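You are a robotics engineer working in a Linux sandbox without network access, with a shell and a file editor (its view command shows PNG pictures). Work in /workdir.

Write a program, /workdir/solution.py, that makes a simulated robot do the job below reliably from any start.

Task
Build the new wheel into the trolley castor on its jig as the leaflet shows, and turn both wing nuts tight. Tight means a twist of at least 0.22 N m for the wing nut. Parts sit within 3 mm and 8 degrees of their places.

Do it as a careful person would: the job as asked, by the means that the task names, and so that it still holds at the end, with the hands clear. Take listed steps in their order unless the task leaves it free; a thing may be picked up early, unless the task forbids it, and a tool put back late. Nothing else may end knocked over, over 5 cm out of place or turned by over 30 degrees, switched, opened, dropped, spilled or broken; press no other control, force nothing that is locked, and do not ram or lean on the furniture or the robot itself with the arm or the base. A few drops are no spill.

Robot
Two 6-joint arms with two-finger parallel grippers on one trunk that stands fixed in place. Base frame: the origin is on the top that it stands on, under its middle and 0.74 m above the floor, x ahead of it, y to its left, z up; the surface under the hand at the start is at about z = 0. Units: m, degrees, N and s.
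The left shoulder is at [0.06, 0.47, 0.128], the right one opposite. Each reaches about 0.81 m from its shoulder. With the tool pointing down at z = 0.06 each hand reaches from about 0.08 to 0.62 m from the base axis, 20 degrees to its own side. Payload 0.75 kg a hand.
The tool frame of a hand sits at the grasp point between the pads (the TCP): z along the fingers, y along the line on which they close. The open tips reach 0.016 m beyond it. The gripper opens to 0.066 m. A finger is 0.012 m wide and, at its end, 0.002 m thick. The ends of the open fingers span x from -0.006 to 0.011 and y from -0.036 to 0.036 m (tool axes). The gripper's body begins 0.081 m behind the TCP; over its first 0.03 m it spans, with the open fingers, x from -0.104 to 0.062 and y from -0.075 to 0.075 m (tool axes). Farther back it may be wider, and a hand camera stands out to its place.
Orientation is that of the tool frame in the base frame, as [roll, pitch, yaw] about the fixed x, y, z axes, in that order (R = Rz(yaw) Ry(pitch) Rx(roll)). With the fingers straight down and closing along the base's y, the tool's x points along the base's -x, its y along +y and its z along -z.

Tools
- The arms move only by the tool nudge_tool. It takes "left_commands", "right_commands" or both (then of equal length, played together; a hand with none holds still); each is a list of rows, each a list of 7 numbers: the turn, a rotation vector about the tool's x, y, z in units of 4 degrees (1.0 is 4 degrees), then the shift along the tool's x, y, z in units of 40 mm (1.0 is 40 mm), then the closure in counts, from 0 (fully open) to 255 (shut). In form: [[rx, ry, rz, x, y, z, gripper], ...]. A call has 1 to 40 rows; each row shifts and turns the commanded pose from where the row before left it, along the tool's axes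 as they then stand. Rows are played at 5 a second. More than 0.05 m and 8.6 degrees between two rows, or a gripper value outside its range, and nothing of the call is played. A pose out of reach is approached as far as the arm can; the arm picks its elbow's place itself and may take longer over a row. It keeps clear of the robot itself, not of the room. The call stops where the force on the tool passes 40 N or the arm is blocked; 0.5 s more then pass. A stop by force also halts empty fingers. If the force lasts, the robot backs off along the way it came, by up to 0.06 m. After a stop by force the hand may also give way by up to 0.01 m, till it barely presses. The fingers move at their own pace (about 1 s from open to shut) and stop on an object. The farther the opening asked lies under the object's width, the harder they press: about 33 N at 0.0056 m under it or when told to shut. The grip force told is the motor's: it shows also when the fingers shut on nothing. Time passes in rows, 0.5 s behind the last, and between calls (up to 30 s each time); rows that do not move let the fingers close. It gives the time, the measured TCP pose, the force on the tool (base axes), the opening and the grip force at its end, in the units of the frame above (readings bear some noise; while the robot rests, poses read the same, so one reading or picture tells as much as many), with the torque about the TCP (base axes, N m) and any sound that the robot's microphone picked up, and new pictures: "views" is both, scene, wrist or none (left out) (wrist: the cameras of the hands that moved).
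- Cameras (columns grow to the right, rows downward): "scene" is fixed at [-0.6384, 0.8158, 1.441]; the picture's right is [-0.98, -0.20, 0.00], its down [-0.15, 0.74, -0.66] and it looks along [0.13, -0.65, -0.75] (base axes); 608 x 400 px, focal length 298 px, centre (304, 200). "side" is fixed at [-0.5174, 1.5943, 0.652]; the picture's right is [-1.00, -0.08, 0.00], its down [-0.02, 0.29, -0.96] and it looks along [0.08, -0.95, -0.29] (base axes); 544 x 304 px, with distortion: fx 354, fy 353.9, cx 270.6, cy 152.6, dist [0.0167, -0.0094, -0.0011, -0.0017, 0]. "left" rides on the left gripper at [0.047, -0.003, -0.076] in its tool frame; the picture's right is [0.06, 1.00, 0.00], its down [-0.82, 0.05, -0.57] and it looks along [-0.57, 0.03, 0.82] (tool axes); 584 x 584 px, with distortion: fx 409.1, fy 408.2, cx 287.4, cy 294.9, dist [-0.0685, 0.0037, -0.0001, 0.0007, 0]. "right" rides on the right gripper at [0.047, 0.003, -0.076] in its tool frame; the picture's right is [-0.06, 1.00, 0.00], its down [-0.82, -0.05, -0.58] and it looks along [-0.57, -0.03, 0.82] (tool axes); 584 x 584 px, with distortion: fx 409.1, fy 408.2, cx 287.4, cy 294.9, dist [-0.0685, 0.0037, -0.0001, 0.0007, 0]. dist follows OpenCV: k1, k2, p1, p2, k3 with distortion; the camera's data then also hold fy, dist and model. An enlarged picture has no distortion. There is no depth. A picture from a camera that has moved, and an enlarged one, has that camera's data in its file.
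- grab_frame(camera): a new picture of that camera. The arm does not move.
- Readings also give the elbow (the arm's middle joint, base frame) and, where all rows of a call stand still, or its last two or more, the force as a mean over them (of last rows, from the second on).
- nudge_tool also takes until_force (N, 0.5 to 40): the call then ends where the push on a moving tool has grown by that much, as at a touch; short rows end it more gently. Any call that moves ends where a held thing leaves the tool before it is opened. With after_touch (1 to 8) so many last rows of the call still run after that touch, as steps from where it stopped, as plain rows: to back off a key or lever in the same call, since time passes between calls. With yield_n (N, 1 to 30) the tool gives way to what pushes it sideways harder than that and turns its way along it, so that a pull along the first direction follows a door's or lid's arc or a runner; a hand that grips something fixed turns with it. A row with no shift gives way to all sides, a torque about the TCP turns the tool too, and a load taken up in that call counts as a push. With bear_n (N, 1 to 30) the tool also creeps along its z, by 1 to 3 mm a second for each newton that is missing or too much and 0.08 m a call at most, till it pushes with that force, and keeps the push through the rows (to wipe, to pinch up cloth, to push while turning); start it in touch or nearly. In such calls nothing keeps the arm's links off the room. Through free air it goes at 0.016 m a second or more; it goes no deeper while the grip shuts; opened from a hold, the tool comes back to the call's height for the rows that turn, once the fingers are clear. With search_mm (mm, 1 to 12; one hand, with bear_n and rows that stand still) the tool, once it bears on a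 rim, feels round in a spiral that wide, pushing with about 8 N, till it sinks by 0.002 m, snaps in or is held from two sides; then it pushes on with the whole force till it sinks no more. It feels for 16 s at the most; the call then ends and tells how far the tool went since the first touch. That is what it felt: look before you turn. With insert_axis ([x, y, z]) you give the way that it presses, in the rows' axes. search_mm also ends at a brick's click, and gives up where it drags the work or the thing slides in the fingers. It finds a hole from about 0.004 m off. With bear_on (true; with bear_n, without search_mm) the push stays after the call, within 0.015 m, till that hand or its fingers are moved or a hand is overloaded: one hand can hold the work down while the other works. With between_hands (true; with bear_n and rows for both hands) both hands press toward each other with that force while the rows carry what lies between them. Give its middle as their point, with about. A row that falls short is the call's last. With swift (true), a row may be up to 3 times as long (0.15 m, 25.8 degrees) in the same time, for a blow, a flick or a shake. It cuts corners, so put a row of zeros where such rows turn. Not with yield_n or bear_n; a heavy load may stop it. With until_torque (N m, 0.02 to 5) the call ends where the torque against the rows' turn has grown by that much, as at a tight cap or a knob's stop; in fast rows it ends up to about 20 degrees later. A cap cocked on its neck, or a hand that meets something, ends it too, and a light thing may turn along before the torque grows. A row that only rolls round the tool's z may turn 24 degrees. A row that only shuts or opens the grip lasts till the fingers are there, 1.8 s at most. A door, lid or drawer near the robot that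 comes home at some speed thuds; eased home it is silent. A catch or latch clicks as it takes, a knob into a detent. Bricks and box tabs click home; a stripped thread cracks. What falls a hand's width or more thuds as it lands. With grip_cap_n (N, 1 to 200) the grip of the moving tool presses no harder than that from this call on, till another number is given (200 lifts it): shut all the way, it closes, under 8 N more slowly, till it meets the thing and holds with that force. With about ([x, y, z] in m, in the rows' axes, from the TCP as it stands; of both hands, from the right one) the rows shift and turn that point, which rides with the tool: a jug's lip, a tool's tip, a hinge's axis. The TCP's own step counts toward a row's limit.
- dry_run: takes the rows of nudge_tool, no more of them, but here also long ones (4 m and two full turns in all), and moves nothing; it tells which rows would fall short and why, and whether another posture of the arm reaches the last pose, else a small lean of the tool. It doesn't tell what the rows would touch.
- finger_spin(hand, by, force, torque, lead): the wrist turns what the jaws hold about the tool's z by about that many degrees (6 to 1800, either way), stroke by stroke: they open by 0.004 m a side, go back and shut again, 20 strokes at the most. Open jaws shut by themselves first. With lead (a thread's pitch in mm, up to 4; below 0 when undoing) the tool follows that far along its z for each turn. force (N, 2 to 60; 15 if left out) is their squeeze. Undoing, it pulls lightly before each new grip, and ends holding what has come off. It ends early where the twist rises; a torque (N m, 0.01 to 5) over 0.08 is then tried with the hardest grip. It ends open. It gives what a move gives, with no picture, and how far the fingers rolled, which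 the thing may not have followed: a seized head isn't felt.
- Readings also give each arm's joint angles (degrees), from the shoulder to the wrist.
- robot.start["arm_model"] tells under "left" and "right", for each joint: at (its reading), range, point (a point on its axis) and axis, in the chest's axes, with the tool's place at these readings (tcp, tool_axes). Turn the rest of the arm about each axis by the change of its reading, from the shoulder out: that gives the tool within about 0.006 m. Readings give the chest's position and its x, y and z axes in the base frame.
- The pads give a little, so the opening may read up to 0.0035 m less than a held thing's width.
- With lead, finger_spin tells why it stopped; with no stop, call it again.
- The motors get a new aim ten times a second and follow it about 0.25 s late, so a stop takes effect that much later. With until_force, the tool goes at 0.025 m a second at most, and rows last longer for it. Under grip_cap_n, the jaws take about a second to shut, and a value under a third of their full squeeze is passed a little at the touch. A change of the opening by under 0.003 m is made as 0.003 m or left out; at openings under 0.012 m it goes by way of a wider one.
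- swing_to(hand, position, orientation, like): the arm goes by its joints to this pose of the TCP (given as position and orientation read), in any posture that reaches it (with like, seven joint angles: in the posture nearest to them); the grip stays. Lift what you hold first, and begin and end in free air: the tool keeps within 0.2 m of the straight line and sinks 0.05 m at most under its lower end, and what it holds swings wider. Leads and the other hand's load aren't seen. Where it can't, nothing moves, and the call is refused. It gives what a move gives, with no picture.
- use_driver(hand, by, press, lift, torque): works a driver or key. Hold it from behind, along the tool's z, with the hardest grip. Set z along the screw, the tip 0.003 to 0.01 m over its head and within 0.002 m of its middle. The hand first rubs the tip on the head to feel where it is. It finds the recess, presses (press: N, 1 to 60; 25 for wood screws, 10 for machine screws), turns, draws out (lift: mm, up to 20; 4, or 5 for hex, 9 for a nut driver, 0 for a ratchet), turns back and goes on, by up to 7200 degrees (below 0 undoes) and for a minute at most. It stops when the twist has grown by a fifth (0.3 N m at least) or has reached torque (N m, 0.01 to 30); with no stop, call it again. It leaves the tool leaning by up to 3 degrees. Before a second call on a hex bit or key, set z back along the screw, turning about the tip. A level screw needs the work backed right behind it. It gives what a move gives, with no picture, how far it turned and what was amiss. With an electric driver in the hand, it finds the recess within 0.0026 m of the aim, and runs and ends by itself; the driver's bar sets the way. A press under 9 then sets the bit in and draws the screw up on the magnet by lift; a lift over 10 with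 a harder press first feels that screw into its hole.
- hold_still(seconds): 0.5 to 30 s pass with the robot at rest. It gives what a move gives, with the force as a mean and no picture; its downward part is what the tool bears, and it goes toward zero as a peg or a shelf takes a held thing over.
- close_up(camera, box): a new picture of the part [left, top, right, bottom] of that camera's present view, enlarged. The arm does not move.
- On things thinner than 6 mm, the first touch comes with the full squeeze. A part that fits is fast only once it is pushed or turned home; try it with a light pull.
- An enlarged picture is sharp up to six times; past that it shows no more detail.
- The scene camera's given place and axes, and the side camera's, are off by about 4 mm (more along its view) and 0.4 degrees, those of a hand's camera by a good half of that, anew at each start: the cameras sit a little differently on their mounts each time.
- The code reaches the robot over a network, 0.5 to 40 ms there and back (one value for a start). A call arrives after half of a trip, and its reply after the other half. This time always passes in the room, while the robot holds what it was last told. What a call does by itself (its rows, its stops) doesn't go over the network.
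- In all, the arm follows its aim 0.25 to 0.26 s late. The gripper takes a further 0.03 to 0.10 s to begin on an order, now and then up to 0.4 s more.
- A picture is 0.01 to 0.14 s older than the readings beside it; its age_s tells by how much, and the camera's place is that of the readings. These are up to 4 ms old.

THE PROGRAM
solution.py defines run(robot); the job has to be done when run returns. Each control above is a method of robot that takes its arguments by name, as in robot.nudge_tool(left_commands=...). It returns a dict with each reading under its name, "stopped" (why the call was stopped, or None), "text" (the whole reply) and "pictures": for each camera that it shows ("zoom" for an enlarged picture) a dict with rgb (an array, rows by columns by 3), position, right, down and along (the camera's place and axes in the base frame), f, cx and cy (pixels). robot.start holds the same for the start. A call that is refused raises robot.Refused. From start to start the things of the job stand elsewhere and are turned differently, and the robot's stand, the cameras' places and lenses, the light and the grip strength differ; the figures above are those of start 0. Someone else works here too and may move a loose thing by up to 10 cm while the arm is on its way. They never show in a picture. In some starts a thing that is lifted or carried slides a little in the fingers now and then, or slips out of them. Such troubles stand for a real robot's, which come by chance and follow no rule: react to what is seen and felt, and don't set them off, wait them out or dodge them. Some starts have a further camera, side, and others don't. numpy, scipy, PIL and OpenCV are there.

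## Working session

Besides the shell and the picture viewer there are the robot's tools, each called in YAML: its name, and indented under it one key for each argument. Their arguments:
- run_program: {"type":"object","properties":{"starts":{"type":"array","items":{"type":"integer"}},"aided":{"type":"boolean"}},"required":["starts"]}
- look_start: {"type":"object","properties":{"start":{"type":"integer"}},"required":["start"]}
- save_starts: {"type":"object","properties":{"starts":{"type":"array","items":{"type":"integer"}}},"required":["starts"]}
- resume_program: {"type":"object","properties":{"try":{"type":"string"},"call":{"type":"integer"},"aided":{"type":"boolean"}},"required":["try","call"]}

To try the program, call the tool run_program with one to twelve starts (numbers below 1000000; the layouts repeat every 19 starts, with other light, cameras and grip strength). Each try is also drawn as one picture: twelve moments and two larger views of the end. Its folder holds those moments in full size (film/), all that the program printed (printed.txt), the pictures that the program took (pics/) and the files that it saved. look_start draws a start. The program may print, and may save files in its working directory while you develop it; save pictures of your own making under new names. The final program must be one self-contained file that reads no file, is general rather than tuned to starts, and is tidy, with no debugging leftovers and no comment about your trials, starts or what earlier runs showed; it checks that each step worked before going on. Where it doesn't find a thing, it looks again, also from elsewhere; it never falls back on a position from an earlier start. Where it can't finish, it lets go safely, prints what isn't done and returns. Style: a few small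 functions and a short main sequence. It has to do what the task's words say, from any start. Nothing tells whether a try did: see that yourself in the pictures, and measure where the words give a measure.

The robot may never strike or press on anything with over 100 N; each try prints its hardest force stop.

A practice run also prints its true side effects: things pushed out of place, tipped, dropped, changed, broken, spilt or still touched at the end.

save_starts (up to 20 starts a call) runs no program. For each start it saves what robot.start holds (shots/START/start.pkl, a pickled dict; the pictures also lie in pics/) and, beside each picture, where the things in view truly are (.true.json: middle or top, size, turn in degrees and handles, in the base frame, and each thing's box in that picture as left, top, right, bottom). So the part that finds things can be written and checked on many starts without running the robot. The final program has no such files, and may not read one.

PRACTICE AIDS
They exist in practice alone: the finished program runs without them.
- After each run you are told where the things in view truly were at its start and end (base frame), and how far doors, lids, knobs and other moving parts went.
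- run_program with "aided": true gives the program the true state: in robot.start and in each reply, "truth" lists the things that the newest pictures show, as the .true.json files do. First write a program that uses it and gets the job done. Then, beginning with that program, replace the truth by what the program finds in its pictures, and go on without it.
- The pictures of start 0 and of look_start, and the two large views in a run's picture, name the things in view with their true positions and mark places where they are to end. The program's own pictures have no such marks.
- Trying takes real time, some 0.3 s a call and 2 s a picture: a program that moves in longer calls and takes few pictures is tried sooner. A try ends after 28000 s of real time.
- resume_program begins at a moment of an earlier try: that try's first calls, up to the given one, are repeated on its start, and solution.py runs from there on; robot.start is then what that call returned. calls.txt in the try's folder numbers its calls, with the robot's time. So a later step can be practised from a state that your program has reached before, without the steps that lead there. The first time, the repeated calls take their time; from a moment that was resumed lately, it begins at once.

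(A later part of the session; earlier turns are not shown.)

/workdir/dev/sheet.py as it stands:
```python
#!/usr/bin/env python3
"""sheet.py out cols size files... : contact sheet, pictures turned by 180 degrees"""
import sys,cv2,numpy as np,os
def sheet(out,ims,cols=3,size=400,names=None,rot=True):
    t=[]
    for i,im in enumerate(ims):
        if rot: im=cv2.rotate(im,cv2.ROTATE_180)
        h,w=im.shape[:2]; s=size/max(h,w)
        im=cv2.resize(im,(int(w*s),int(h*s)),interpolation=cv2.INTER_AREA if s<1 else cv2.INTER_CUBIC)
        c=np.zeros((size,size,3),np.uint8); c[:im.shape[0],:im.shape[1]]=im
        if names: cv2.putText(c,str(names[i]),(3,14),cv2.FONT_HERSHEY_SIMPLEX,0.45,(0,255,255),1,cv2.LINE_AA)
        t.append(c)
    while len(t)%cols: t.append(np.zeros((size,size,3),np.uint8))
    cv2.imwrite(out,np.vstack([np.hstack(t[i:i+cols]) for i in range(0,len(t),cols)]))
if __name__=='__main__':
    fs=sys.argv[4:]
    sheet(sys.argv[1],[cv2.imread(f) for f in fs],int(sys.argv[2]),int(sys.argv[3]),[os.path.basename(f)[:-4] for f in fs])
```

```bash
cd /workdir && cat src/70_handle.py exp/e3.py dev/hook.py
```

```text
# ---------------------------------------------------------------- taking and placing

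GAP = 4 * MM        # between a part and each finger before they shut


def in_hand(kind, axes):
    """The pose in the tool frame of a part that is gripped with the tool's axes standing so to its own."""
    ends = np.array([0.5 * MM if kind is NUT else 3 * MM, 0, FINGER_END])
    return Pose(axes, UP * kind.hold - axes @ ends).inverse()


def clutter(view, kind, part):
    """A cost of tool poses, for edges in the picture where the fingers would come down."""
    view.hide(kind.hull(part), 1.5 * MM)
    tone = cv2.GaussianBlur(view.tone, (0, 0), 0.5 * MM * view.scale(part.t))
    slope = np.linalg.norm(np.dstack(np.gradient(tone, axis=(0, 1))), axis=2) * MM * view.scale(part.t)
    edges = (np.clip(slope / 0.05 - 0.4, 0, 1) * view.free).astype(np.float32)
    room = np.array([(x, side * (kind.width / MM / 2 + y), 15.7 - z)
                     for x in range(-5, 12, 2) for side in (-1, 1) for y in range(1, 12) for z in (0, 8)]) * MM
    return lambda pose: 12 * float(view.sample(edges, view.pixels(pose(room))[:, None]).mean())


def sighting_pose(kind, pose, held):
    """From a tool pose that holds a part on a pin's tip, the one from which the camera sees that tip."""
    aside = {WHEEL: 0 * X, PLATE: 27 * MM * Y}.get(kind, (kind.radius + 6 * MM) * X)
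    return pose.moved(12 * MM * UP - pose.R @ aside * [1, 1, 0])


def placing(bench, arm, kind, held, x):
    """The best tool pose that holds a part at the height of the pins' tips, or None."""
    yaws = (0,) if kind is PLATE else range(0, 360, 15)
    poses = [bench.jig @ flat_pose((x * MM, 0, TIP * MM), yaw) @ held.inverse() for yaw in yaws]
    poses = [pose for pose in poses if arm.posture(sighting_pose(kind, pose, held)) is not None]
    return easiest(arm, poses, lambda pose: 3 * (pose.R[:, 1] @ bench.jig.R[:, 0]) ** 4)


def choose_grip(bench, arm, view, kind, part, x):
    """How the part is to lie in the hand: upright to it, or leaning if only then the pin is in reach."""
    cost = clutter(view, kind, part)
    for pitches in ((0,), (-8, 8), (0,)):
        grips = [in_hand(kind, hand_axes(yaw, pitch)) for yaw in kind.yaws for pitch in pitches]
        if kind is PLATE:
            usable = [held for held in grips if placing(bench, arm, kind, held, x)]
        else:
            fine = [placing(bench, arm, kind, held, x) for held in grips[:len(pitches)]]
            usable = [held for i, held in enumerate(grips) if fine[i % len(pitches)]]
        pose = easiest(arm, [part @ held.inverse() for held in usable], cost)
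        if pose:
            return pose.inverse() @ part
    pose = easiest(arm, [part @ held.inverse() for held in grips], cost)
    if pose is None:
        raise Trouble(f"the {kind.name} is out of reach")
    return pose.inverse() @ part


def follow_up(view, kind, pose, slack):
    """The pose of a part that is thought to lie within `slack` of a pose, or None."""
    sample("follow", view, kind, pose=pose)  # dev
    part = home_in(view, kind, pose, slack)
    if np.degrees(norm(np.cross(part.axis, pose.axis))) < 2.5:
        level = Pose(align(part.axis, pose.axis) @ part.R, part.t)
        part = refine(view, kind, level.moved(part(UP * kind.height) - level(UP * kind.height)), 0.3, (1, 1, 1, 0.05, 0.05, 3))
    note("free", view=view, kind=kind, pose=part)  # dev
    return part if merit(part) > 0.55 else None


def look_at(arm, kind, pose):
    return arm.look_closely(pose(kind.middle), 2 * kind.radius + 25 * MM)


def take(bench, arm, view, kind, part, x):
    """Pick a part up. Returns its pose in the tool frame."""
    if part.tilt < 2.5:
        part = flat_pose(part.t, part.yaw)
    held = choose_grip(bench, arm, view, kind, part, x)
    clear = kind.height - kind.hold + 6 * MM
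    arm.spread(kind.width + 2 * GAP)
    travel(arm, (part @ held.inverse()).moved((clear + 8 * MM) * part.axis))
    before = part  # dev
    part = follow_up(look_at(arm, kind, part), kind, part, 4 * MM)
    if part is None:
        raise Trouble(f"the {kind.name} is no longer where it was")
    note("again", shift=before.step_to(part), support=part.support)  # dev
    pose = part @ held.inverse()
    arm.glide(arm.raised(pose, PAD, clear))
    arm.settle(pose, across=0.8 * MM, stride=4 * MM, patience=2)
    held = arm.tool.inverse() @ part
    held.t[1] -= held(UP * kind.hold)[1]
    arm.grip(0)
    note("gripped", opening=arm.opening, force=arm.reply[f"{arm.name}_grip_force"])  # dev
    for old in bench.views:
        old.hide(kind.hull(part), 4 * MM)
    if not -4.5 * MM < arm.opening - kind.width < 1.5 * MM:
        raise Trouble(f"the {kind.name} was not gripped well")
    if not arm.glide(arm.tool.moved(22 * MM * part.axis), 5 * MM):
        raise Trouble(f"the {kind.name} did not come up")
    return held


def tip_outline(eye):
    return np.vstack([circle(3, 0), flanks(3.87, -7, -1.5, eye)])


def sight_tip(bench, view, x):
    """Where a pin's tip is, or None."""
    guess = bench.jig @ Pose(t=(x * MM, 0, TIP * MM))
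    pose = match(view, tip_outline, [guess], 5 * MM, 0.15 * MM)[0]
    pose = fit([view], tip_outline, pose, (0.5, 0.3, 0.2), (2, 2, 0.02, 0.02, 0.02, 0.02))
    note("tip", view=view, outline=tip_outline, pose=pose, shift=pose.t - guess.t)  # dev
    return pose.t if pose.support > 0.6 and pose.seen > 14 else None


def check_hand(arm, view, kind, held):
    part = follow_up(view, kind, arm.tool @ held, 5 * MM)
    if part is None:
        raise Trouble(f"the {kind.name} is not in the hand as it was")
    note("held", shift=held.step_to(arm.tool.inverse() @ part), support=part.support)  # dev
    return arm.tool.inverse() @ part


def aim(bench, arm, kind, held, x):
    """Look at a held part and at its pin in one picture. Returns the part's pose in the hand."""
    if kind is PLATE:
        x = min((AXLE, STUD), key=lambda x: norm(bench.jig((x * MM, 0, 0)) - (arm.tool @ arm.mount).t))
    tip, part = bench.jig((x * MM, 0, TIP * MM)), arm.tool @ held
    view = arm.look_closely((part.t + tip) / 2 if kind.radius < 0.02 else part.t, 2 * kind.radius + 38 * MM)
    held = check_hand(arm, view, kind, held)
    if kind is not WHEEL:
        view.hide(kind.hull(arm.tool @ held), 0.3 * MM)
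    if kind is not WHEEL or part(UP * kind.height)[2] < tip[2]:
        seen = sight_tip(bench, view, x)
        if seen is None:
            raise Trouble("the pin was not seen")
        bench.jig = bench.jig.moved(seen - tip)
    return held


def let_go(arm, kind, rise):
    arm.grip(kind.width + 8 * MM)
    note("opened", force=arm.force, z=arm.tool.t[2])  # dev
    arm.glide(arm.tool.moved(rise * UP), 12 * MM)


def put_on(bench, arm, kind, held, x, seat):
    """Thread a held part onto its pin and let go of it."""
    pose = placing(bench, arm, kind, held, x)
    yaw = (pose @ held).yaw - bench.jig.yaw

    def at(z):
        return bench.jig @ flat_pose((x * MM, 0, z * MM), yaw) @ held.inverse()

    travel(arm, sighting_pose(kind, pose, held))
    held = aim(bench, arm, kind, held, x)
    top = TIP
    if kind is WHEEL:
        arm.glide(at(TIP + 4))
        arm.settle(at(TIP + 4), held.t, across=1.2 * MM)
        arm.glide(at(seat + 18), 4 * MM)
        held = aim(bench, arm, kind, held, x)
        top = seat + 12
    arm.glide(arm.raised(at(top - 3), held.t, 11 * MM), 8 * MM)
    end = seat if kind in (WHEEL, PLATE) else TIP - 12
    high = arm.settle(at(end), held.t, guided=(top - 2) * MM, stride=2 * MM)
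    if end * MM + high > (TIP - 2) * MM:
        raise Trouble(f"the {kind.name} did not go onto the pin")
    let_go(arm, kind, (TIP + 30) * MM - arm.tool.t[2])


def press(bench, arm, kind, x, seat, high):
    """Push a part down its pin with the finger ends."""
    ends = np.array([3 * MM, 0, FINGER_END])
    start = arm.tool

    def at(rise):
        return Pose(start.R, bench.jig((x * MM, 0, seat * MM + kind.height + rise)) - start.R @ ends)

    arm.spread(kind.rim)
    arm.glide(arm.raised(at(high), ends, 9 * MM), 6 * MM)
    left = high + arm.settle(at(high + MM), ends, across=0.8 * MM) + MM
    for _ in range(30):
        before = left
        arm.glide(at(max(left - 7 * MM, -3 * MM)), 4 * MM)
        left = arm.tool(ends)[2] - at(0)(ends)[2]
        note("press", left=left, miss=arm.tool.step_to(at(left)), force=arm.force)  # dev
        if arm.reply["stopped"] or before - left < 0.3 * MM and (left < MM or arm.force[2] > 31):
            break
    arm.glide(arm.tool.moved(14 * MM * UP), 8 * MM)
    arm.glide(start, 12 * MM)


def height_on_pin(bench, arm, kind, x, seat):
    """How high over its seat a part is seen on its pin, or None."""
    arm.grip(OPENING)
    poses = [bench.jig @ Pose(t=(x * MM, 0, z * MM)) for z in np.arange(seat - 1, TIP + 2)]
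    view = arm.look_closely(poses[len(poses) // 2](kind.middle), 2 * kind.radius + 40 * MM)
    for pin in (AXLE, STUD):
        view.hide(bench.jig(np.vstack([circle(4, z, pin)[:, :3] for z in (seat + kind.height / MM, TIP)]) * MM), 0)
    step = kind.radius / 40
    best = match(view, kind.outline, poses, max(0.5 * MM, step), step)[:3]
    part = max((refine(view, kind, pose, 0.6, (0.5, 0.5, 3, 4, 4, 1)) for pose in best), key=merit)
    note("placed", view=view, kind=kind, pose=part, high=part.t[2] - seat * MM)  # dev
    return part.t[2] - seat * MM if merit(part) > 0.5 else None



STEPS = [(GUARD, AXLE, 24), (BEARING, AXLE, 30), (SPACER, AXLE, 37), (WHEEL, AXLE, 30), (BEARING, AXLE, 49), (GUARD, AXLE, 56),
         (PLATE, (AXLE + STUD) / 2, 62), (WASHER, AXLE, 65), (WASHER, STUD, 65)]
def run(robot):
    robot = Logged(robot)
    bench = Bench(robot)
    bench.jig = get_bearings(bench.arms)
    note('jig', pose=bench.jig)
    try:
        for i, (kind, x, seat) in enumerate(STEPS):
            side = 1 if kind in (GUARD, BEARING, SPACER) else -1
            note('=====', kind=kind); checkpoint(bench, step=i)
            arm, view, part = find(bench, kind, np.array([0.27, side * 0.26, 0.01]))
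            held = take(bench, arm, view, kind, part, x)
            put_on(bench, arm, kind, held, x, seat)
            high = height_on_pin(bench, arm, kind, x, seat)
            for _ in range(2):
                if high is not None and high > 1.0 * MM:
                    press(bench, arm, kind, x, seat, high)
                    high = height_on_pin(bench, arm, kind, x, seat)
            bench.built.append((kind, Pose(t=(x * MM, 0, seat * MM))))
            if high is None or high > 1.5 * MM:
                checkpoint(bench, step=i); break
        checkpoint(bench, step=9)
    except Exception:
        _tb.print_exc(file=__import__('sys').stdout)
# ---- development harness (not part of the final program)
import pickle as _pickle, traceback as _tb, time as _time
_LOG = {'f': None, 'n': 0, 'calls': 0}
def _dump(x):
    if _LOG['f'] is not None:
        _pickle.dump(x, _LOG['f']); _LOG['f'].flush()
def mark(tag, **data):
    _dump(('mark', tag, data))
def _strip(reply):
    r = dict(reply)
    if r.get('pictures'):
        ps = {}
        for k, p in r['pictures'].items():
            p = dict(p); p['png'] = cv2.imencode('.png', p.pop('rgb'), [cv2.IMWRITE_PNG_COMPRESSION, 1])[1]; ps[k] = p
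        r['pictures'] = ps
    return r
class Logged:
    def __init__(self, robot):
        _NOTE['robot'] = self; self._r = robot; self.start = robot.start; self.Refused = robot.Refused; self.last = robot.start
        self.truth = robot.start.get('truth')
        if type(robot).__name__ != 'Replay':
            _LOG['f'] = open('log.pkl', 'wb')
        _dump(('start', None, _strip(robot.start)))
    def __getattr__(self, name):
        def call(**kw):
            try:
                reply = getattr(self._r, name)(**kw)
            except self.Refused as e:
                _dump(('refused', (name, kw), str(e))); raise
            _LOG['calls'] += 1
            _dump(("call", (name, kw), _strip(reply))); self.last = reply if "t" in reply else self.last
            if reply.get('truth'): self.truth = reply['truth']
            return reply
        return call
_NOTE = {'n': 0, 'robot': None, 'save': True}
def note(tag, view=None, kind=None, outline=None, pose=None, **data):
    words = []
    for k, v in data.items():
        if isinstance(v, np.ndarray) and v.shape == (6,) and k != 'angles':
            v = np.r_[v[:3] * 1e3, np.degrees(v[3:])].round(2).tolist()
        elif isinstance(v, np.ndarray):
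            v = (v * (1e3 if np.abs(v).max() < 0.5 and k not in ('force', 'torque') else 1)).round(2).tolist()
        elif isinstance(v, float):
            v = round(v * (1e3 if abs(v) < 0.1 and k not in ('support', 'torque', 'force') else 1), 2)
        words.append(f'{k}={v}')
    if pose is not None:
        words.append(f'at={(pose.t * 1e3).round(1).tolist()} tilt={pose.tilt:.1f} sup={getattr(pose, "support", 0):.2f}/{getattr(pose, "seen", 0)}')
    name = ''
    if view is not None and _NOTE['save']:
        _NOTE['n'] += 1; name = f'n{_NOTE["n"]:03d}_{tag}.jpg'
        im = np.clip(view.rgb[..., ::-1], 0, 255).astype(np.uint8).copy()
        im[cv2.morphologyEx(view.free, cv2.MORPH_GRADIENT, np.ones((2, 2))) > 0] = (255, 0, 255)
        outline = outline or (kind and kind.outline)
        if outline and pose is not None:
            e = outline(pose.inverse()(view.camera.t) / MM) * MM
            for q in view.pixels(pose(e[:, :3])):
                if np.all(np.abs(q) < 3000): cv2.circle(im, tuple(int(round(x * 16)) for x in q), 20, (0, 255, 0), -1, cv2.LINE_AA, 4)
        cv2.imwrite(name, im)
    r = _NOTE['robot']
    with open('notes.txt', 'a') as f:
        print(f'[{_LOG["calls"]} {r.last["t"] if r else 0:.0f}s {_time.time() - _T0:.0f}] {tag}', kind.name if kind else '', name[:4], *words, file=f)

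_T0 = _time.time()
def checkpoint(bench, **extra):
    """Save the program's state so that a resumed try can go on from this call."""
    state = dict(jig=(bench.jig.R, bench.jig.t), built=[(k.name, p.R, p.t) for k, p in bench.built],
                 busy=bench.busy and bench.busy.name, extra=extra, calls=_LOG['calls'],
                 arms=[dict(offsets=a.offsets, lag=a.lag, closure=a.closure, neutral=a.neutral, mount=(a.mount.R, a.mount.t)) for a in bench.arms],
                 start=_strip(bench.robot.start))
    _pickle.dump(state, open(f'state_{_LOG["calls"]}.pkl', 'wb')); note('checkpoint', **{k: v for k, v in extra.items() if isinstance(v, int)})
def restore(robot, path):
    state = _pickle.load(open(path, 'rb')); now = robot.start; start = state['start']
    for p in start['pictures'].values(): p['rgb'] = cv2.imdecode(p['png'], cv2.IMREAD_COLOR)
    robot.start = start; bench = Bench(robot); bench.jig = Pose(*state['jig']); _LOG['calls'] = state['calls']
    _dump(('origin', None, _strip(start)))
    if 't' not in now: now = robot.hold_still(seconds=0.5)
    robot.last = now
    kinds = {k.name: k for k in (GUARD, BEARING, SPACER, WHEEL, PLATE, WASHER, NUT)}
    bench.built = [(kinds[n], Pose(R, t)) for n, R, t in state['built']]
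    for arm, a in zip(bench.arms, state['arms']):
        arm.offsets, arm.lag, arm.closure, arm.neutral, arm.mount = a['offsets'], a['lag'], a['closure'], a['neutral'], Pose(*a['mount'])
        arm.read(now)
        if arm.name == state['busy']: bench.busy = arm
    return bench, state['extra']

def sample(tag, view, kind, **data):
    """Keep the input of a perception step, for tests without the robot."""
    if _LOG['f'] is None: return
    logs = np.log(view.rgb[::50, ::50] + 6)
    neutral = (float(np.mean(logs[..., 0] - logs[..., 2] - view.warmth[::50, ::50])), float(np.mean(logs[..., 1] - (logs[..., 0] + logs[..., 2]) / 2 - view.green[::50, ::50])))
    packed = dict(rgb=cv2.imencode('.png', np.clip(view.rgb, 0, 255).round().astype(np.uint8))[1], free=cv2.imencode('.png', view.free)[1],
                  cam=(view.camera.R, view.camera.t), focal=view.focal, centre=view.centre, neutral=neutral)
    data = {k: (v.R, v.t) if isinstance(v, Pose) else v for k, v in data.items()}
    with open('samples.pkl', 'ab') as f:
        _pickle.dump(dict(tag=tag, view=packed, kind=kind and kind.name, note=_NOTE['n'] + 1, **data), f)
```

```bash
cd /workdir && cat dev/dv.py dev/rp.py dev/w3.py dev/ns.sh; ls runs | tail -8; ls dev exp
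```

```text
import sys,pickle; sys.path.insert(0,'/workdir/dev')
from core import *
from sheet import sheet
np.set_printoptions(suppress=True,linewidth=200)
def cam_of(p): return Pose(squared_up(np.stack([p['right'],p['down'],p['along']],1)),p['position'])
def tool_of(r,h): return Pose(Rotation.from_euler('xyz',r[h+'_orientation'],degrees=True).as_matrix(),r[h+'_position'])
def show(view,outline=None,pose=None,im=None,col=(0,255,0),gam=1.0,s=1):
    if im is None:
        im=(255*(np.clip(view.rgb[...,::-1],0,255)/255)**gam).astype(np.uint8).copy()
        im[(cv2.morphologyEx(view.free,cv2.MORPH_GRADIENT,np.ones((2,2)))>0)]=(255,0,255)
        if s!=1: im=cv2.resize(im,None,fx=s,fy=s,interpolation=cv2.INTER_CUBIC)
    if outline is not None and pose is not None:
        e=outline(pose.inverse()(view.camera.t)/MM)*MM
        for q in view.pixels(pose(e[:,:3])):
            if np.all(np.abs(q)<3000): cv2.circle(im,tuple(int(round(((x+0.5)*s-0.5)*16)) for x in q),14,col,-1,cv2.LINE_AA,4)
    return im

import glob,os
def rundir(run):
    run=str(run)
    if os.path.isdir(run): return run
    if ':' in run:
        a,b=run.split(':'); return glob.glob(f'/workdir/runs/{int(a):03d}_start{b}')[0]
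    return glob.glob(f'/workdir/runs/{run}')[0]
def events(run):
    f=open(rundir(run)+'/log.pkl','rb'); out=[]
    while True:
        try: out.append(pickle.load(f))
        except EOFError: break
    return out
def pic(p):
    p=dict(p); p['rgb']=cv2.imdecode(p['png'],cv2.IMREAD_COLOR); return p
def full(r):
    r=dict(r)
    if r.get('pictures'): r['pictures']={k:pic(p) for k,p in r['pictures'].items()}
    return r
def bgr(p): return np.ascontiguousarray(p['rgb'][...,::-1])

class Replay:
    """Plays the logged replies back in their order."""
    class Refused(Exception): pass
    def __init__(s,run,upto=None):
        s.ev=events(run); s.start=full(s.ev[0][2]); s.calls=[e for e in s.ev if e[0] in('call','refused')]; s.i=0
    def __getattr__(s,name):
        def call(**kw):
            if s.i>=len(s.calls): raise EOFError('log ended')
            e=s.calls[s.i]; s.i+=1
            if e[1][0]!=name: raise EOFError(f'call {s.i}: log has {e[1][0]}, program asks {name}')
            if e[0]=='refused': raise s.Refused(e[2])
            return full(e[2])
        return call
def marks(ev,tag): return [e[2] for e in ev if e[0]=='mark' and e[1]==tag]
def all_truth(ev):
    seen={}
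    for e in ev:
        if e[0] in('start','call'):
            for t in e[2].get('truth') or []: seen[(t['name'],tuple(t['centre']))]=t
    return list(seen.values())
def locate(v,c,rings,z,half=25,step=0.25):
    g=plan_grid(np.array(c)+z*MM*UP,half*MM+max(rings)*MM,step*MM); im=v.sample(v.tone,v.pixels(g))
    gx=cv2.Sobel(im,cv2.CV_32F,0,1,ksize=5)/64; gy=cv2.Sobel(im,cv2.CV_32F,1,0,ksize=5)/64
    a=(gx*gx-gy*gy).sum(2); b=(2*gx*gy).sum(2); n=(gx*gx+gy*gy).sum(2)+0.02**2
    k=plan_grid(np.zeros(3),max(rings)+2,step); r=np.hypot(k[...,0],k[...,1]); th=np.arctan2(k[...,1],k[...,0])
    w=sum(np.exp(-(r-q)**2/0.3)/q for q in rings)
    s=cv2.filter2D(a/n,-1,(w*np.cos(2*th)).astype('f'),borderType=0)+cv2.filter2D(b/n,-1,(w*np.sin(2*th)).astype('f'),borderType=0)
    return flat_pose(g[np.unravel_index(s.argmax(),s.shape)]-z*MM*UP)
def samples(run):
    path=rundir(run)+'/samples.pkl'; out=[]
    if not os.path.exists(path): return out
    f=open(path,'rb')
    while True:
        try: out.append(dict(pickle.load(f),run=os.path.basename(rundir(run))))
        except EOFError: return out
"""Replay a run with its own solution.py and keep the inputs of the perception steps: cases(run)."""
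from dv import *
import core, types
def pack(view): return dict(rgb=cv2.imencode('.png',np.clip(view.rgb,0,255).round().astype(np.uint8))[1],free=cv2.imencode('.png',view.free)[1],cam=(view.camera.R,view.camera.t),focal=view.focal,centre=view.centre,
    neutral=(float(np.mean(np.log(view.rgb[...,0]+6)-np.log(view.rgb[...,2]+6)-view.warmth)),float(np.mean(np.log(view.rgb[...,1]+6)-(np.log(view.rgb[...,0]+6)+np.log(view.rgb[...,2]+6))/2-view.green))))
def unpack(d):
    rgb=cv2.imdecode(d['rgb'],1); blur=cv2.GaussianBlur
    cv2.GaussianBlur=lambda im,*a:im
    try: v=View(dict(rgb=rgb,f=d['focal'][0],fy=d['focal'][1],cx=d['centre'][0],cy=d['centre'][1]),Pose(*d['cam']),d['neutral'])
    finally: cv2.GaussianBlur=blur
    v.free=cv2.imdecode(d['free'],0); return v
KINDS={k.name:k for k in (GUARD,BEARING,SPACER,WHEEL,PLATE,WASHER,NUT)}
def cases(run):
    path=rundir(run)+'/cases.pkl'
    if os.path.exists(path): return pickle.load(open(path,'rb'))
    m=types.ModuleType('sol'); exec(open(rundir(run)+'/solution.py').read(),m.__dict__); out=[]
    m.note=lambda *a,**k:None; m.checkpoint=lambda *a,**k:None
    fu,rc=m.follow_up,m.recognise
    def follow_up(view,kind,pose,*a,**k):
        out.append(dict(tag='follow',view=pack(view),kind=kind.name,pose=(pose.R,pose.t),run=run)); return fu(view,kind,pose,*a,**k)
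    def recognise(view,kind,point,half):
        if view.focal[0]>450: out.append(dict(tag='inspect',view=pack(view),kind=kind.name,point=point,run=run))
        return rc(view,kind,point,half)
    m.follow_up,m.recognise=follow_up,recognise
    import io,contextlib
    with contextlib.redirect_stdout(io.StringIO()):
        try: m.run(Replay(run))
        except EOFError as e: pass
    pickle.dump(out,open(path,'wb')); return out
if __name__=='__main__':
    for r in sys.argv[1:]: print(r,[(c['tag'],c['kind'][:5]) for c in cases(r)])
from rp import *
import time
rng=np.random.default_rng(0)
for path in sorted(glob.glob('/workdir/runs/*/cases.pkl')):
    for c in pickle.load(open(path,'rb')):
        v=unpack(c['view']); K=KINDS[c['kind']]; res=[]; t0=time.time()
        if K is GUARD and '14_' not in path: continue
        for k in range(6):
            if c['tag']=='follow':
                p=follow_up(v,K,Pose(*c['pose']).nudged(np.r_[rng.normal(0,1.2*MM,3),rng.normal(0,0.01,3)]*(k>0)),5*MM)
            else:
                p=recognise(v,K,c['point']+rng.normal(0,4*MM,3)*(k>0),14*MM,True)
            res.append(p)
        ok=[p for p in res if p]; best=max(ok,key=merit)
        print(c['run'],c['tag'],K.name,'sup',[round(merit(p),2) if p else None for p in res],'err',[round(norm(p.t-best.t)*1e3,1) for p in ok],f'{(time.time()-t0)/6:.2f}s')
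#!/bin/bash
# ns.sh rundir cols size patterns... : contact sheet of note pictures
d=$1; c=$2; s=$3; shift 3; fs=""; for p in "$@"; do fs="$fs $(ls /workdir/runs/$d/$p*.jpg)"; done
python3 /workdir/dev/sheet.py /workdir/pics/a.png $c $s $fs
013_start7
014_start7
015_start14
015_start7
015_start8
016_start14
016_start7
016_start8
dev:
build.sh
calib.pkl
core.py
ds.py
dv.py
ef.py
hook.py
jigposes.pkl
kin.py
lib0.py
mk.sh
ns.sh
rp.py
sheet.py
t1.py
t10.py
t11.py
t12.py
t2.py
t3.py
t4.py
t5.py
t6.py
t7.py
t8.py
t9.py
u1.py
u10.py
u11.py
u12.py
u13.py
u14.py
u15.py
u16.py
u2.py
u3.py
u4.py
u5.py
u6.py
u7.py
u8.py
u9.py
w1.py
w2.py
w3.py

exp:
e1.py
e2.py
e3.py
e4.py
```

View /workdir/start0/pics/000_scene.png

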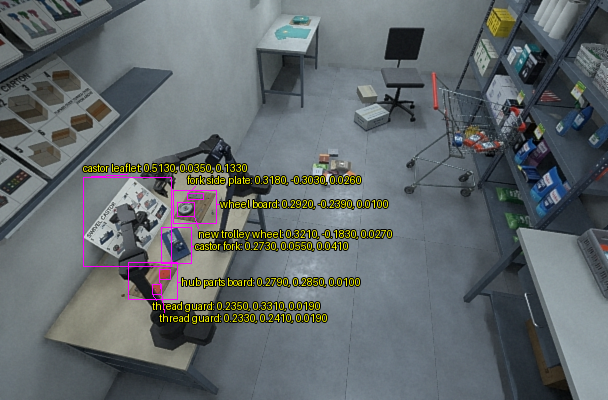

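```bash
cd /workdir && for r in 016_start8 016_start14; do echo == $r; cut -c1-150 runs/$r/notes.txt | head -90; done
```

```text
== 016_start8
[36 82s 93] jig   at=[229.5, 47.6, 0.0] tilt=0.0 sup=0.00/0
[36 82s 93] ===== thread guard 
[36 82s 93] checkpoint   step=0
[41 88s 100] inspect thread guard n001 at=[188.3, 247.7, 14.5] tilt=0.1 sup=0.79/110
[45 92s 104] free thread guard n002 at=[188.2, 248.3, 15.6] tilt=0.2 sup=0.88/123
[45 92s 104] again   shift=[-0.14, 0.58, 1.07, 0.0, -0.0, -0.01] support=0.87
[46 93s 105] settle   miss=[-0.45, 0.05, -11.15, 1.67, 1.05, -0.32] force=[2.1, -4.2, -1.0]
[47 94s 106] settle   miss=[-0.46, 0.1, -7.37, 1.52, 0.92, -0.34] force=[0.2, -0.2, 2.1]
[48 95s 106] settle   miss=[0.52, -1.06, -3.17, 0.82, 0.5, 0.26] force=[-1.0, 0.0, 2.3]
[49 95s 107] settle   miss=[-0.03, 0.86, -0.01, 1.03, 0.44, -0.06] force=[-1.5, -1.0, 2.5]
[50 96s 108] settle   miss=[0.1, 0.64, 0.29, 0.89, 0.3, 0.04] force=[0.0, -0.6, 0.9]
[51 98s 111] gripped   opening=55.2 force=31.2
[56 105s 122] free thread guard n003 at=[202.6, 48.6, 94.2] tilt=1.3 sup=0.69/86
[56 105s 122] held   shift=[-0.0, 0.07, -0.44, 0.0, -0.0, 0.04] support=0.63
[56 105s 122] tip  n004 shift=[0.32, -0.22, 0.0] at=[174.7, 70.9, 82.0] tilt=0.0 sup=1.00/37
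[57 107s 125] settle   miss=[0.02, -0.04, -18.39, 0.97, 0.77, 0.04] force=[2.6, -7.0, 0.2]
[58 107s 126] settle   miss=[0.23, -0.11, -17.2, 1.05, 0.71, -0.06] force=[0.5, -0.1, 1.9]
[59 108s 127] settle   miss=[0.22, 0.41, -15.71, 1.13, 0.65, 0.03] force=[-0.8, -1.1, 1.4]
[60 109s 128] settle   miss=[-0.07, -0.33, -12.5, 0.63, 0.66, 0.02] force=[-1.0, 1.1, 0.6]
[61 110s 129] settle   miss=[0.05, -0.19, -10.2, 0.43, 0.56, 0.02] force=[-1.4, 0.9, 1.9]
[62 110s 130] settle   miss=[0.18, -0.81, -6.01, -0.06, 0.43, 0.01] force=[-0.5, 2.0, 1.1]
[63 111s 130] settle   miss=[0.16, -0.18, -4.71, 0.08, 0.45, 0.0] force=[0.0, -1.3, 1.6]
[64 112s 131] settle   miss=[0.11, -0.64, -0.62, -0.54, 0.3, 0.0] force=[0.0, 2.8, 0.1]
[65 113s 132] opened   force=[0.1, 0.9, 1.9] z=86.02
[68 114s 135] placed thread guard n005 high=-0.24 at=[174.9, 71.1, 23.8] tilt=1.4 sup=0.76/84
[68 114s 135] ===== bearing 
[68 114s 135] checkpoint   step=1
[72 122s 143] inspect bearing n006 at=[278.9, 233.4, 16.0] tilt=0.3 sup=1.00/80
[74 124s 145] free bearing n007 at=[278.9, 233.4, 16.1] tilt=0.2 sup=1.00/80
[74 124s 145] again   shift=[0.0, -0.14, -0.03, 0.0, -0.0, -0.0] support=1.0
[75 124s 146] settle   miss=[-0.13, 0.9, -11.43, 0.86, 1.03, -0.03] force=[0.6, 0.3, 2.1]
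[76 125s 146] settle   miss=[0.61, 0.22, -5.93, 0.55, 0.74, -0.05] force=[0.4, 0.1, 1.8]
[77 126s 147] settle   miss=[2.15, -1.16, -0.71, -0.35, 0.33, -0.15] force=[-1.6, 2.6, 0.3]
[78 127s 147] settle   miss=[1.85, -0.99, 0.49, -0.45, 0.24, 0.24] force=[-2.8, 1.9, 2.1]
[79 127s 148] settle   miss=[-0.31, 0.75, 0.67, -0.05, 0.84, 0.35] force=[-0.7, 0.3, 1.5]
[80 128s 149] settle   miss=[0.13, 0.14, 0.48, -0.15, 0.73, 0.05] force=[-1.4, 1.9, -0.3]
[81 129s 150] gripped   opening=20.0 force=31.7
[86 138s 165] free bearing n008 at=[189.0, 59.1, 96.1] tilt=1.0 sup=1.00/66
[86 138s 165] held   shift=[-0.79, -0.05, 0.18, -0.0, 0.0, -0.03] support=1.0
[86 138s 165] tip  n009 shift=[-0.25, 0.27, 0.0] at=[174.4, 71.1, 82.0] tilt=0.0 sup=0.97/36
[87 139s 166] settle   miss=[0.12, 0.24, -17.94, 0.86, 0.18, 0.02] force=[2.3, -6.0, -0.4]
[88 140s 167] settle   miss=[0.51, 0.08, -15.75, 1.0, 0.2, -0.09] force=[0.0, 0.8, 1.6]
[89 141s 168] settle   miss=[0.19, -0.35, -15.14, 0.92, 0.26, -0.19] force=[0.1, 0.6, 1.7]
[90 141s 169] settle   miss=[0.08, -0.05, -13.34, 0.92, 0.27, -0.2] force=[0.6, -0.2, 1.7]
[91 142s 170] settle   miss=[-0.01, -0.19, -10.33, 0.5, 0.22, 0.2] force=[-0.4, 4.6, 2.0]
[92 143s 172] settle   miss=[-0.1, -0.03, -10.13, 0.36, 0.2, 0.2] force=[-0.5, 5.1, 6.5]
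[93 144s 173] settle   miss=[-0.29, 0.03, -8.33, 0.22, 0.18, -0.1] force=[-0.1, 4.1, 7.3]
[94 144s 174] settle   miss=[-0.27, 0.12, -8.04, 0.16, 0.1, -0.1] force=[-0.6, 5.6, 9.6]
[95 145s 175] settle   miss=[-0.58, 0.62, -6.64, 0.16, 0.1, -0.11] force=[-0.1, 3.4, 11.3]
[96 146s 177] settle   miss=[-0.58, 1.22, -5.94, 0.16, 0.1, -0.11] force=[-1.3, 5.0, 14.0]
[97 146s 179] settle   miss=[-0.44, 1.02, -3.85, -0.19, -0.02, -0.2] force=[-1.8, 6.1, 13.5]
[98 147s 180] settle   miss=[-0.61, 1.19, -2.36, -0.31, -0.17, -0.2] force=[0.3, 3.6, 14.3]
[99 148s 182] settle   miss=[-0.59, 1.11, 0.44, -0.59, -0.21, -0.31] force=[-1.1, 5.6, 14.8]
[100 150s 186] opened   force=[1.1, -0.6, 0.5] z=86.83
[103 152s 188] placed bearing n010 high=40.68 at=[174.8, 70.4, 70.7] tilt=1.8 sup=1.00/68
[104 153s 189] settle   miss=[0.39, 0.19, -8.96, 0.78, 0.04, -0.03] force=[2.4, -7.1, -0.2]
[105 154s 190] settle   miss=[-0.48, -0.11, -7.44, 0.82, 0.27, 0.06] force=[0.2, 0.1, 1.5]
[106 155s 190] settle   miss=[-0.34, -0.34, -4.25, 0.34, 0.13, 0.07] force=[-0.6, 1.8, 1.5]
[107 155s 191] settle   miss=[-0.35, -0.14, -2.15, 0.34, 0.13, 0.06] force=[0.6, -0.6, 2.1]
[108 156s 192] settle   miss=[0.53, 0.12, 0.81, 0.18, -0.24, 0.15] force=[0.2, 1.0, 2.0]
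[109 157s 193] press   left=38.95 miss=[0.18, 0.16, -0.01, 0.14, 0.04, 0.15] force=[-0.2, -0.6, 15.0]
[110 158s 196] press   left=33.04 miss=[0.05, 0.04, -0.03, 0.45, 0.3, -0.19] force=[-0.7, 0.5, 14.3]
[111 159s 198] press   left=25.96 miss=[0.34, 0.14, 0.01, -0.23, 0.07, 0.01] force=[-0.4, 1.8, 16.1]
[112 160s 200] press   left=19.09 miss=[-0.0, 0.24, 0.01, -0.21, -0.05, -0.01] force=[-1.0, 1.3, 14.9]
[113 161s 203] press   left=11.01 miss=[0.16, 0.13, 0.01, -0.21, -0.04, -0.05] force=[-2.1, 1.6, 16.5]
[114 162s 205] press   left=2.13 miss=[0.2, 0.11, -0.0, 0.06, 0.02, 0.01] force=[-1.0, -0.1, 14.1]
[115 162s 208] press   left=0.25 miss=[0.08, 0.11, -0.0, 0.14, -0.04, -0.0] force=[-1.4, 2.5, 23.0]
[116 163s 209] press   left=0.15 miss=[0.08, 0.11, -0.0, 0.14, -0.04, -0.0] force=[-1.0, 4.4, 27.5]
[120 167s 215] placed bearing n011 high=-0.21 at=[174.9, 70.7, 29.8] tilt=1.7 sup=1.00/62
[120 167s 215] ===== brass spacer 
[120 167s 215] checkpoint   step=2
[124 176s 222] inspect brass spacer n012 at=[316.1, 255.1, -3.2] tilt=2.8 sup=0.56/45
== 016_start14
[40 85s 94] jig   at=[280.3, -22.7, 0.0] tilt=0.0 sup=0.00/0
[40 85s 94] ===== thread guard 
[40 85s 94] checkpoint   step=0
[45 91s 101] inspect thread guard n001 at=[276.5, 211.2, 12.7] tilt=1.1 sup=0.89/124
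[49 98s 107] free thread guard n002 at=[275.6, 212.3, 13.3] tilt=0.5 sup=0.86/121
[49 98s 107] again   shift=[-0.86, 1.14, 0.93, -0.01, 0.01, -0.04] support=0.88
[50 99s 108] settle   miss=[0.24, -0.09, -10.79, 1.09, 0.98, 0.09] force=[1.2, -1.9, 1.6]
[51 99s 109] settle   miss=[0.7, -1.47, -6.28, 0.84, 0.72, 0.19] force=[-0.5, -0.5, 1.8]
[52 100s 109] settle   miss=[0.08, -0.24, -1.85, 1.11, 0.89, -0.01] force=[0.8, 0.0, 0.9]
[53 101s 110] settle   miss=[0.57, -1.17, 1.4, 0.58, 0.55, -0.31] force=[-0.7, 1.5, 1.3]
[54 102s 110] settle   miss=[0.99, -0.97, 2.0, 0.6, 0.45, -0.31] force=[-1.1, 0.6, 1.9]
[55 102s 111] settle   miss=[0.13, -0.11, 1.96, 0.85, 0.72, -0.01] force=[0.0, -1.0, 1.2]
[56 104s 113] gripped   opening=56.2 force=30.6
[61 111s 125] free thread guard n003 at=[300.1, 5.2, 95.8] tilt=0.3 sup=0.68/85
[61 111s 125] held   shift=[0.5, -0.22, -1.52, 0.0, -0.0, -0.05] support=0.69
[61 111s 125] tip  n004 shift=[-0.72, 0.73, -0.0] at=[333.1, 5.2, 82.0] tilt=0.0 sup=1.00/37
[62 113s 127] settle   miss=[-0.09, 0.19, -15.55, -0.02, 0.11, 0.22] force=[-4.7, 8.3, -1.2]
[63 113s 128] settle   miss=[-0.39, 0.05, -6.87, -0.46, -0.36, 0.12] force=[-1.8, 2.9, 0.4]
[64 114s 129] settle   miss=[-0.18, -0.33, 1.43, -1.2, -0.8, 0.13] force=[-2.9, 6.5, 1.1]
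[65 115s 131] opened   force=[-1.4, 1.2, -1.0] z=80.63
[68 117s 133] placed thread guard n005 high=-0.23 at=[333.2, 4.8, 23.8] tilt=1.2 sup=0.80/90
[68 117s 133] ===== bearing 
[68 117s 133] checkpoint   step=1
[72 122s 138] inspect bearing n006 at=[362.5, 182.3, 13.7] tilt=0.0 sup=1.00/80
[74 124s 141] free bearing n007 at=[362.4, 182.3, 14.9] tilt=0.1 sup=1.00/80
[74 124s 141] again   shift=[-0.06, 0.05, 1.22, -0.0, 0.0, 0.0] support=1.0
[75 124s 141] settle   miss=[0.65, -0.54, -10.7, 0.47, 0.84, -0.47] force=[4.9, -4.6, -1.4]
[76 125s 142] settle   miss=[-0.06, -0.64, -7.03, 0.47, 0.94, -0.07] force=[0.0, -0.4, 1.9]
[77 126s 142] settle   miss=[0.86, -0.5, -2.19, 0.35, 0.35, 0.03] force=[-0.7, 0.9, 2.3]
[78 127s 143] settle   miss=[-0.55, -0.19, 0.69, 0.35, 0.46, 0.13] force=[-0.4, 0.3, 0.9]
[79 128s 144] gripped   opening=20.6 force=30.6
[84 134s 154] free bearing n008 at=[315.6, 4.6, 97.3] tilt=0.4 sup=1.00/69
[84 134s 154] held   shift=[-0.26, -0.13, -0.46, -0.0, -0.0, -0.01] support=1.0
[84 134s 154] tip  n009 shift=[0.59, -0.19, -0.0] at=[333.7, 5.0, 82.0] tilt=0.0 sup=1.00/37
[85 135s 155] settle   miss=[-1.72, -0.4, -14.64, 0.67, 0.39, -0.08] force=[-2.2, 4.4, -0.3]
[86 136s 156] settle   miss=[-1.71, -0.38, -11.09, 0.43, 0.01, -0.09] force=[-4.7, 8.4, 0.4]
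[87 137s 158] settle   miss=[-1.69, -0.38, -11.08, 0.42, -0.09, -0.19] force=[-1.6, 3.4, 4.7]
[88 137s 159] settle   miss=[-1.63, 0.43, -8.64, 0.47, -0.69, 0.0] force=[-2.6, 5.9, 3.9]
[89 138s 160] settle   miss=[-1.63, 0.32, -8.44, 0.47, -0.69, -0.2] force=[0.2, 1.8, 9.1]
[90 139s 162] settle   miss=[-1.73, 0.32, -8.34, 0.47, -0.69, -0.3] force=[-0.8, 3.2, 11.3]
[91 139s 164] settle   miss=[-1.73, 0.33, -8.14, 0.47, -0.69, -0.1] force=[-2.6, 7.1, 11.5]
[92 140s 165] opened   force=[1.7, -1.3, 2.1] z=84.02
[95 142s 168] placed bearing n010 high=47.31 at=[334.4, 4.5, 77.3] tilt=5.9 sup=0.51/35
[95 142s 168] checkpoint   step=1
[95 142s 168] checkpoint   step=9
```

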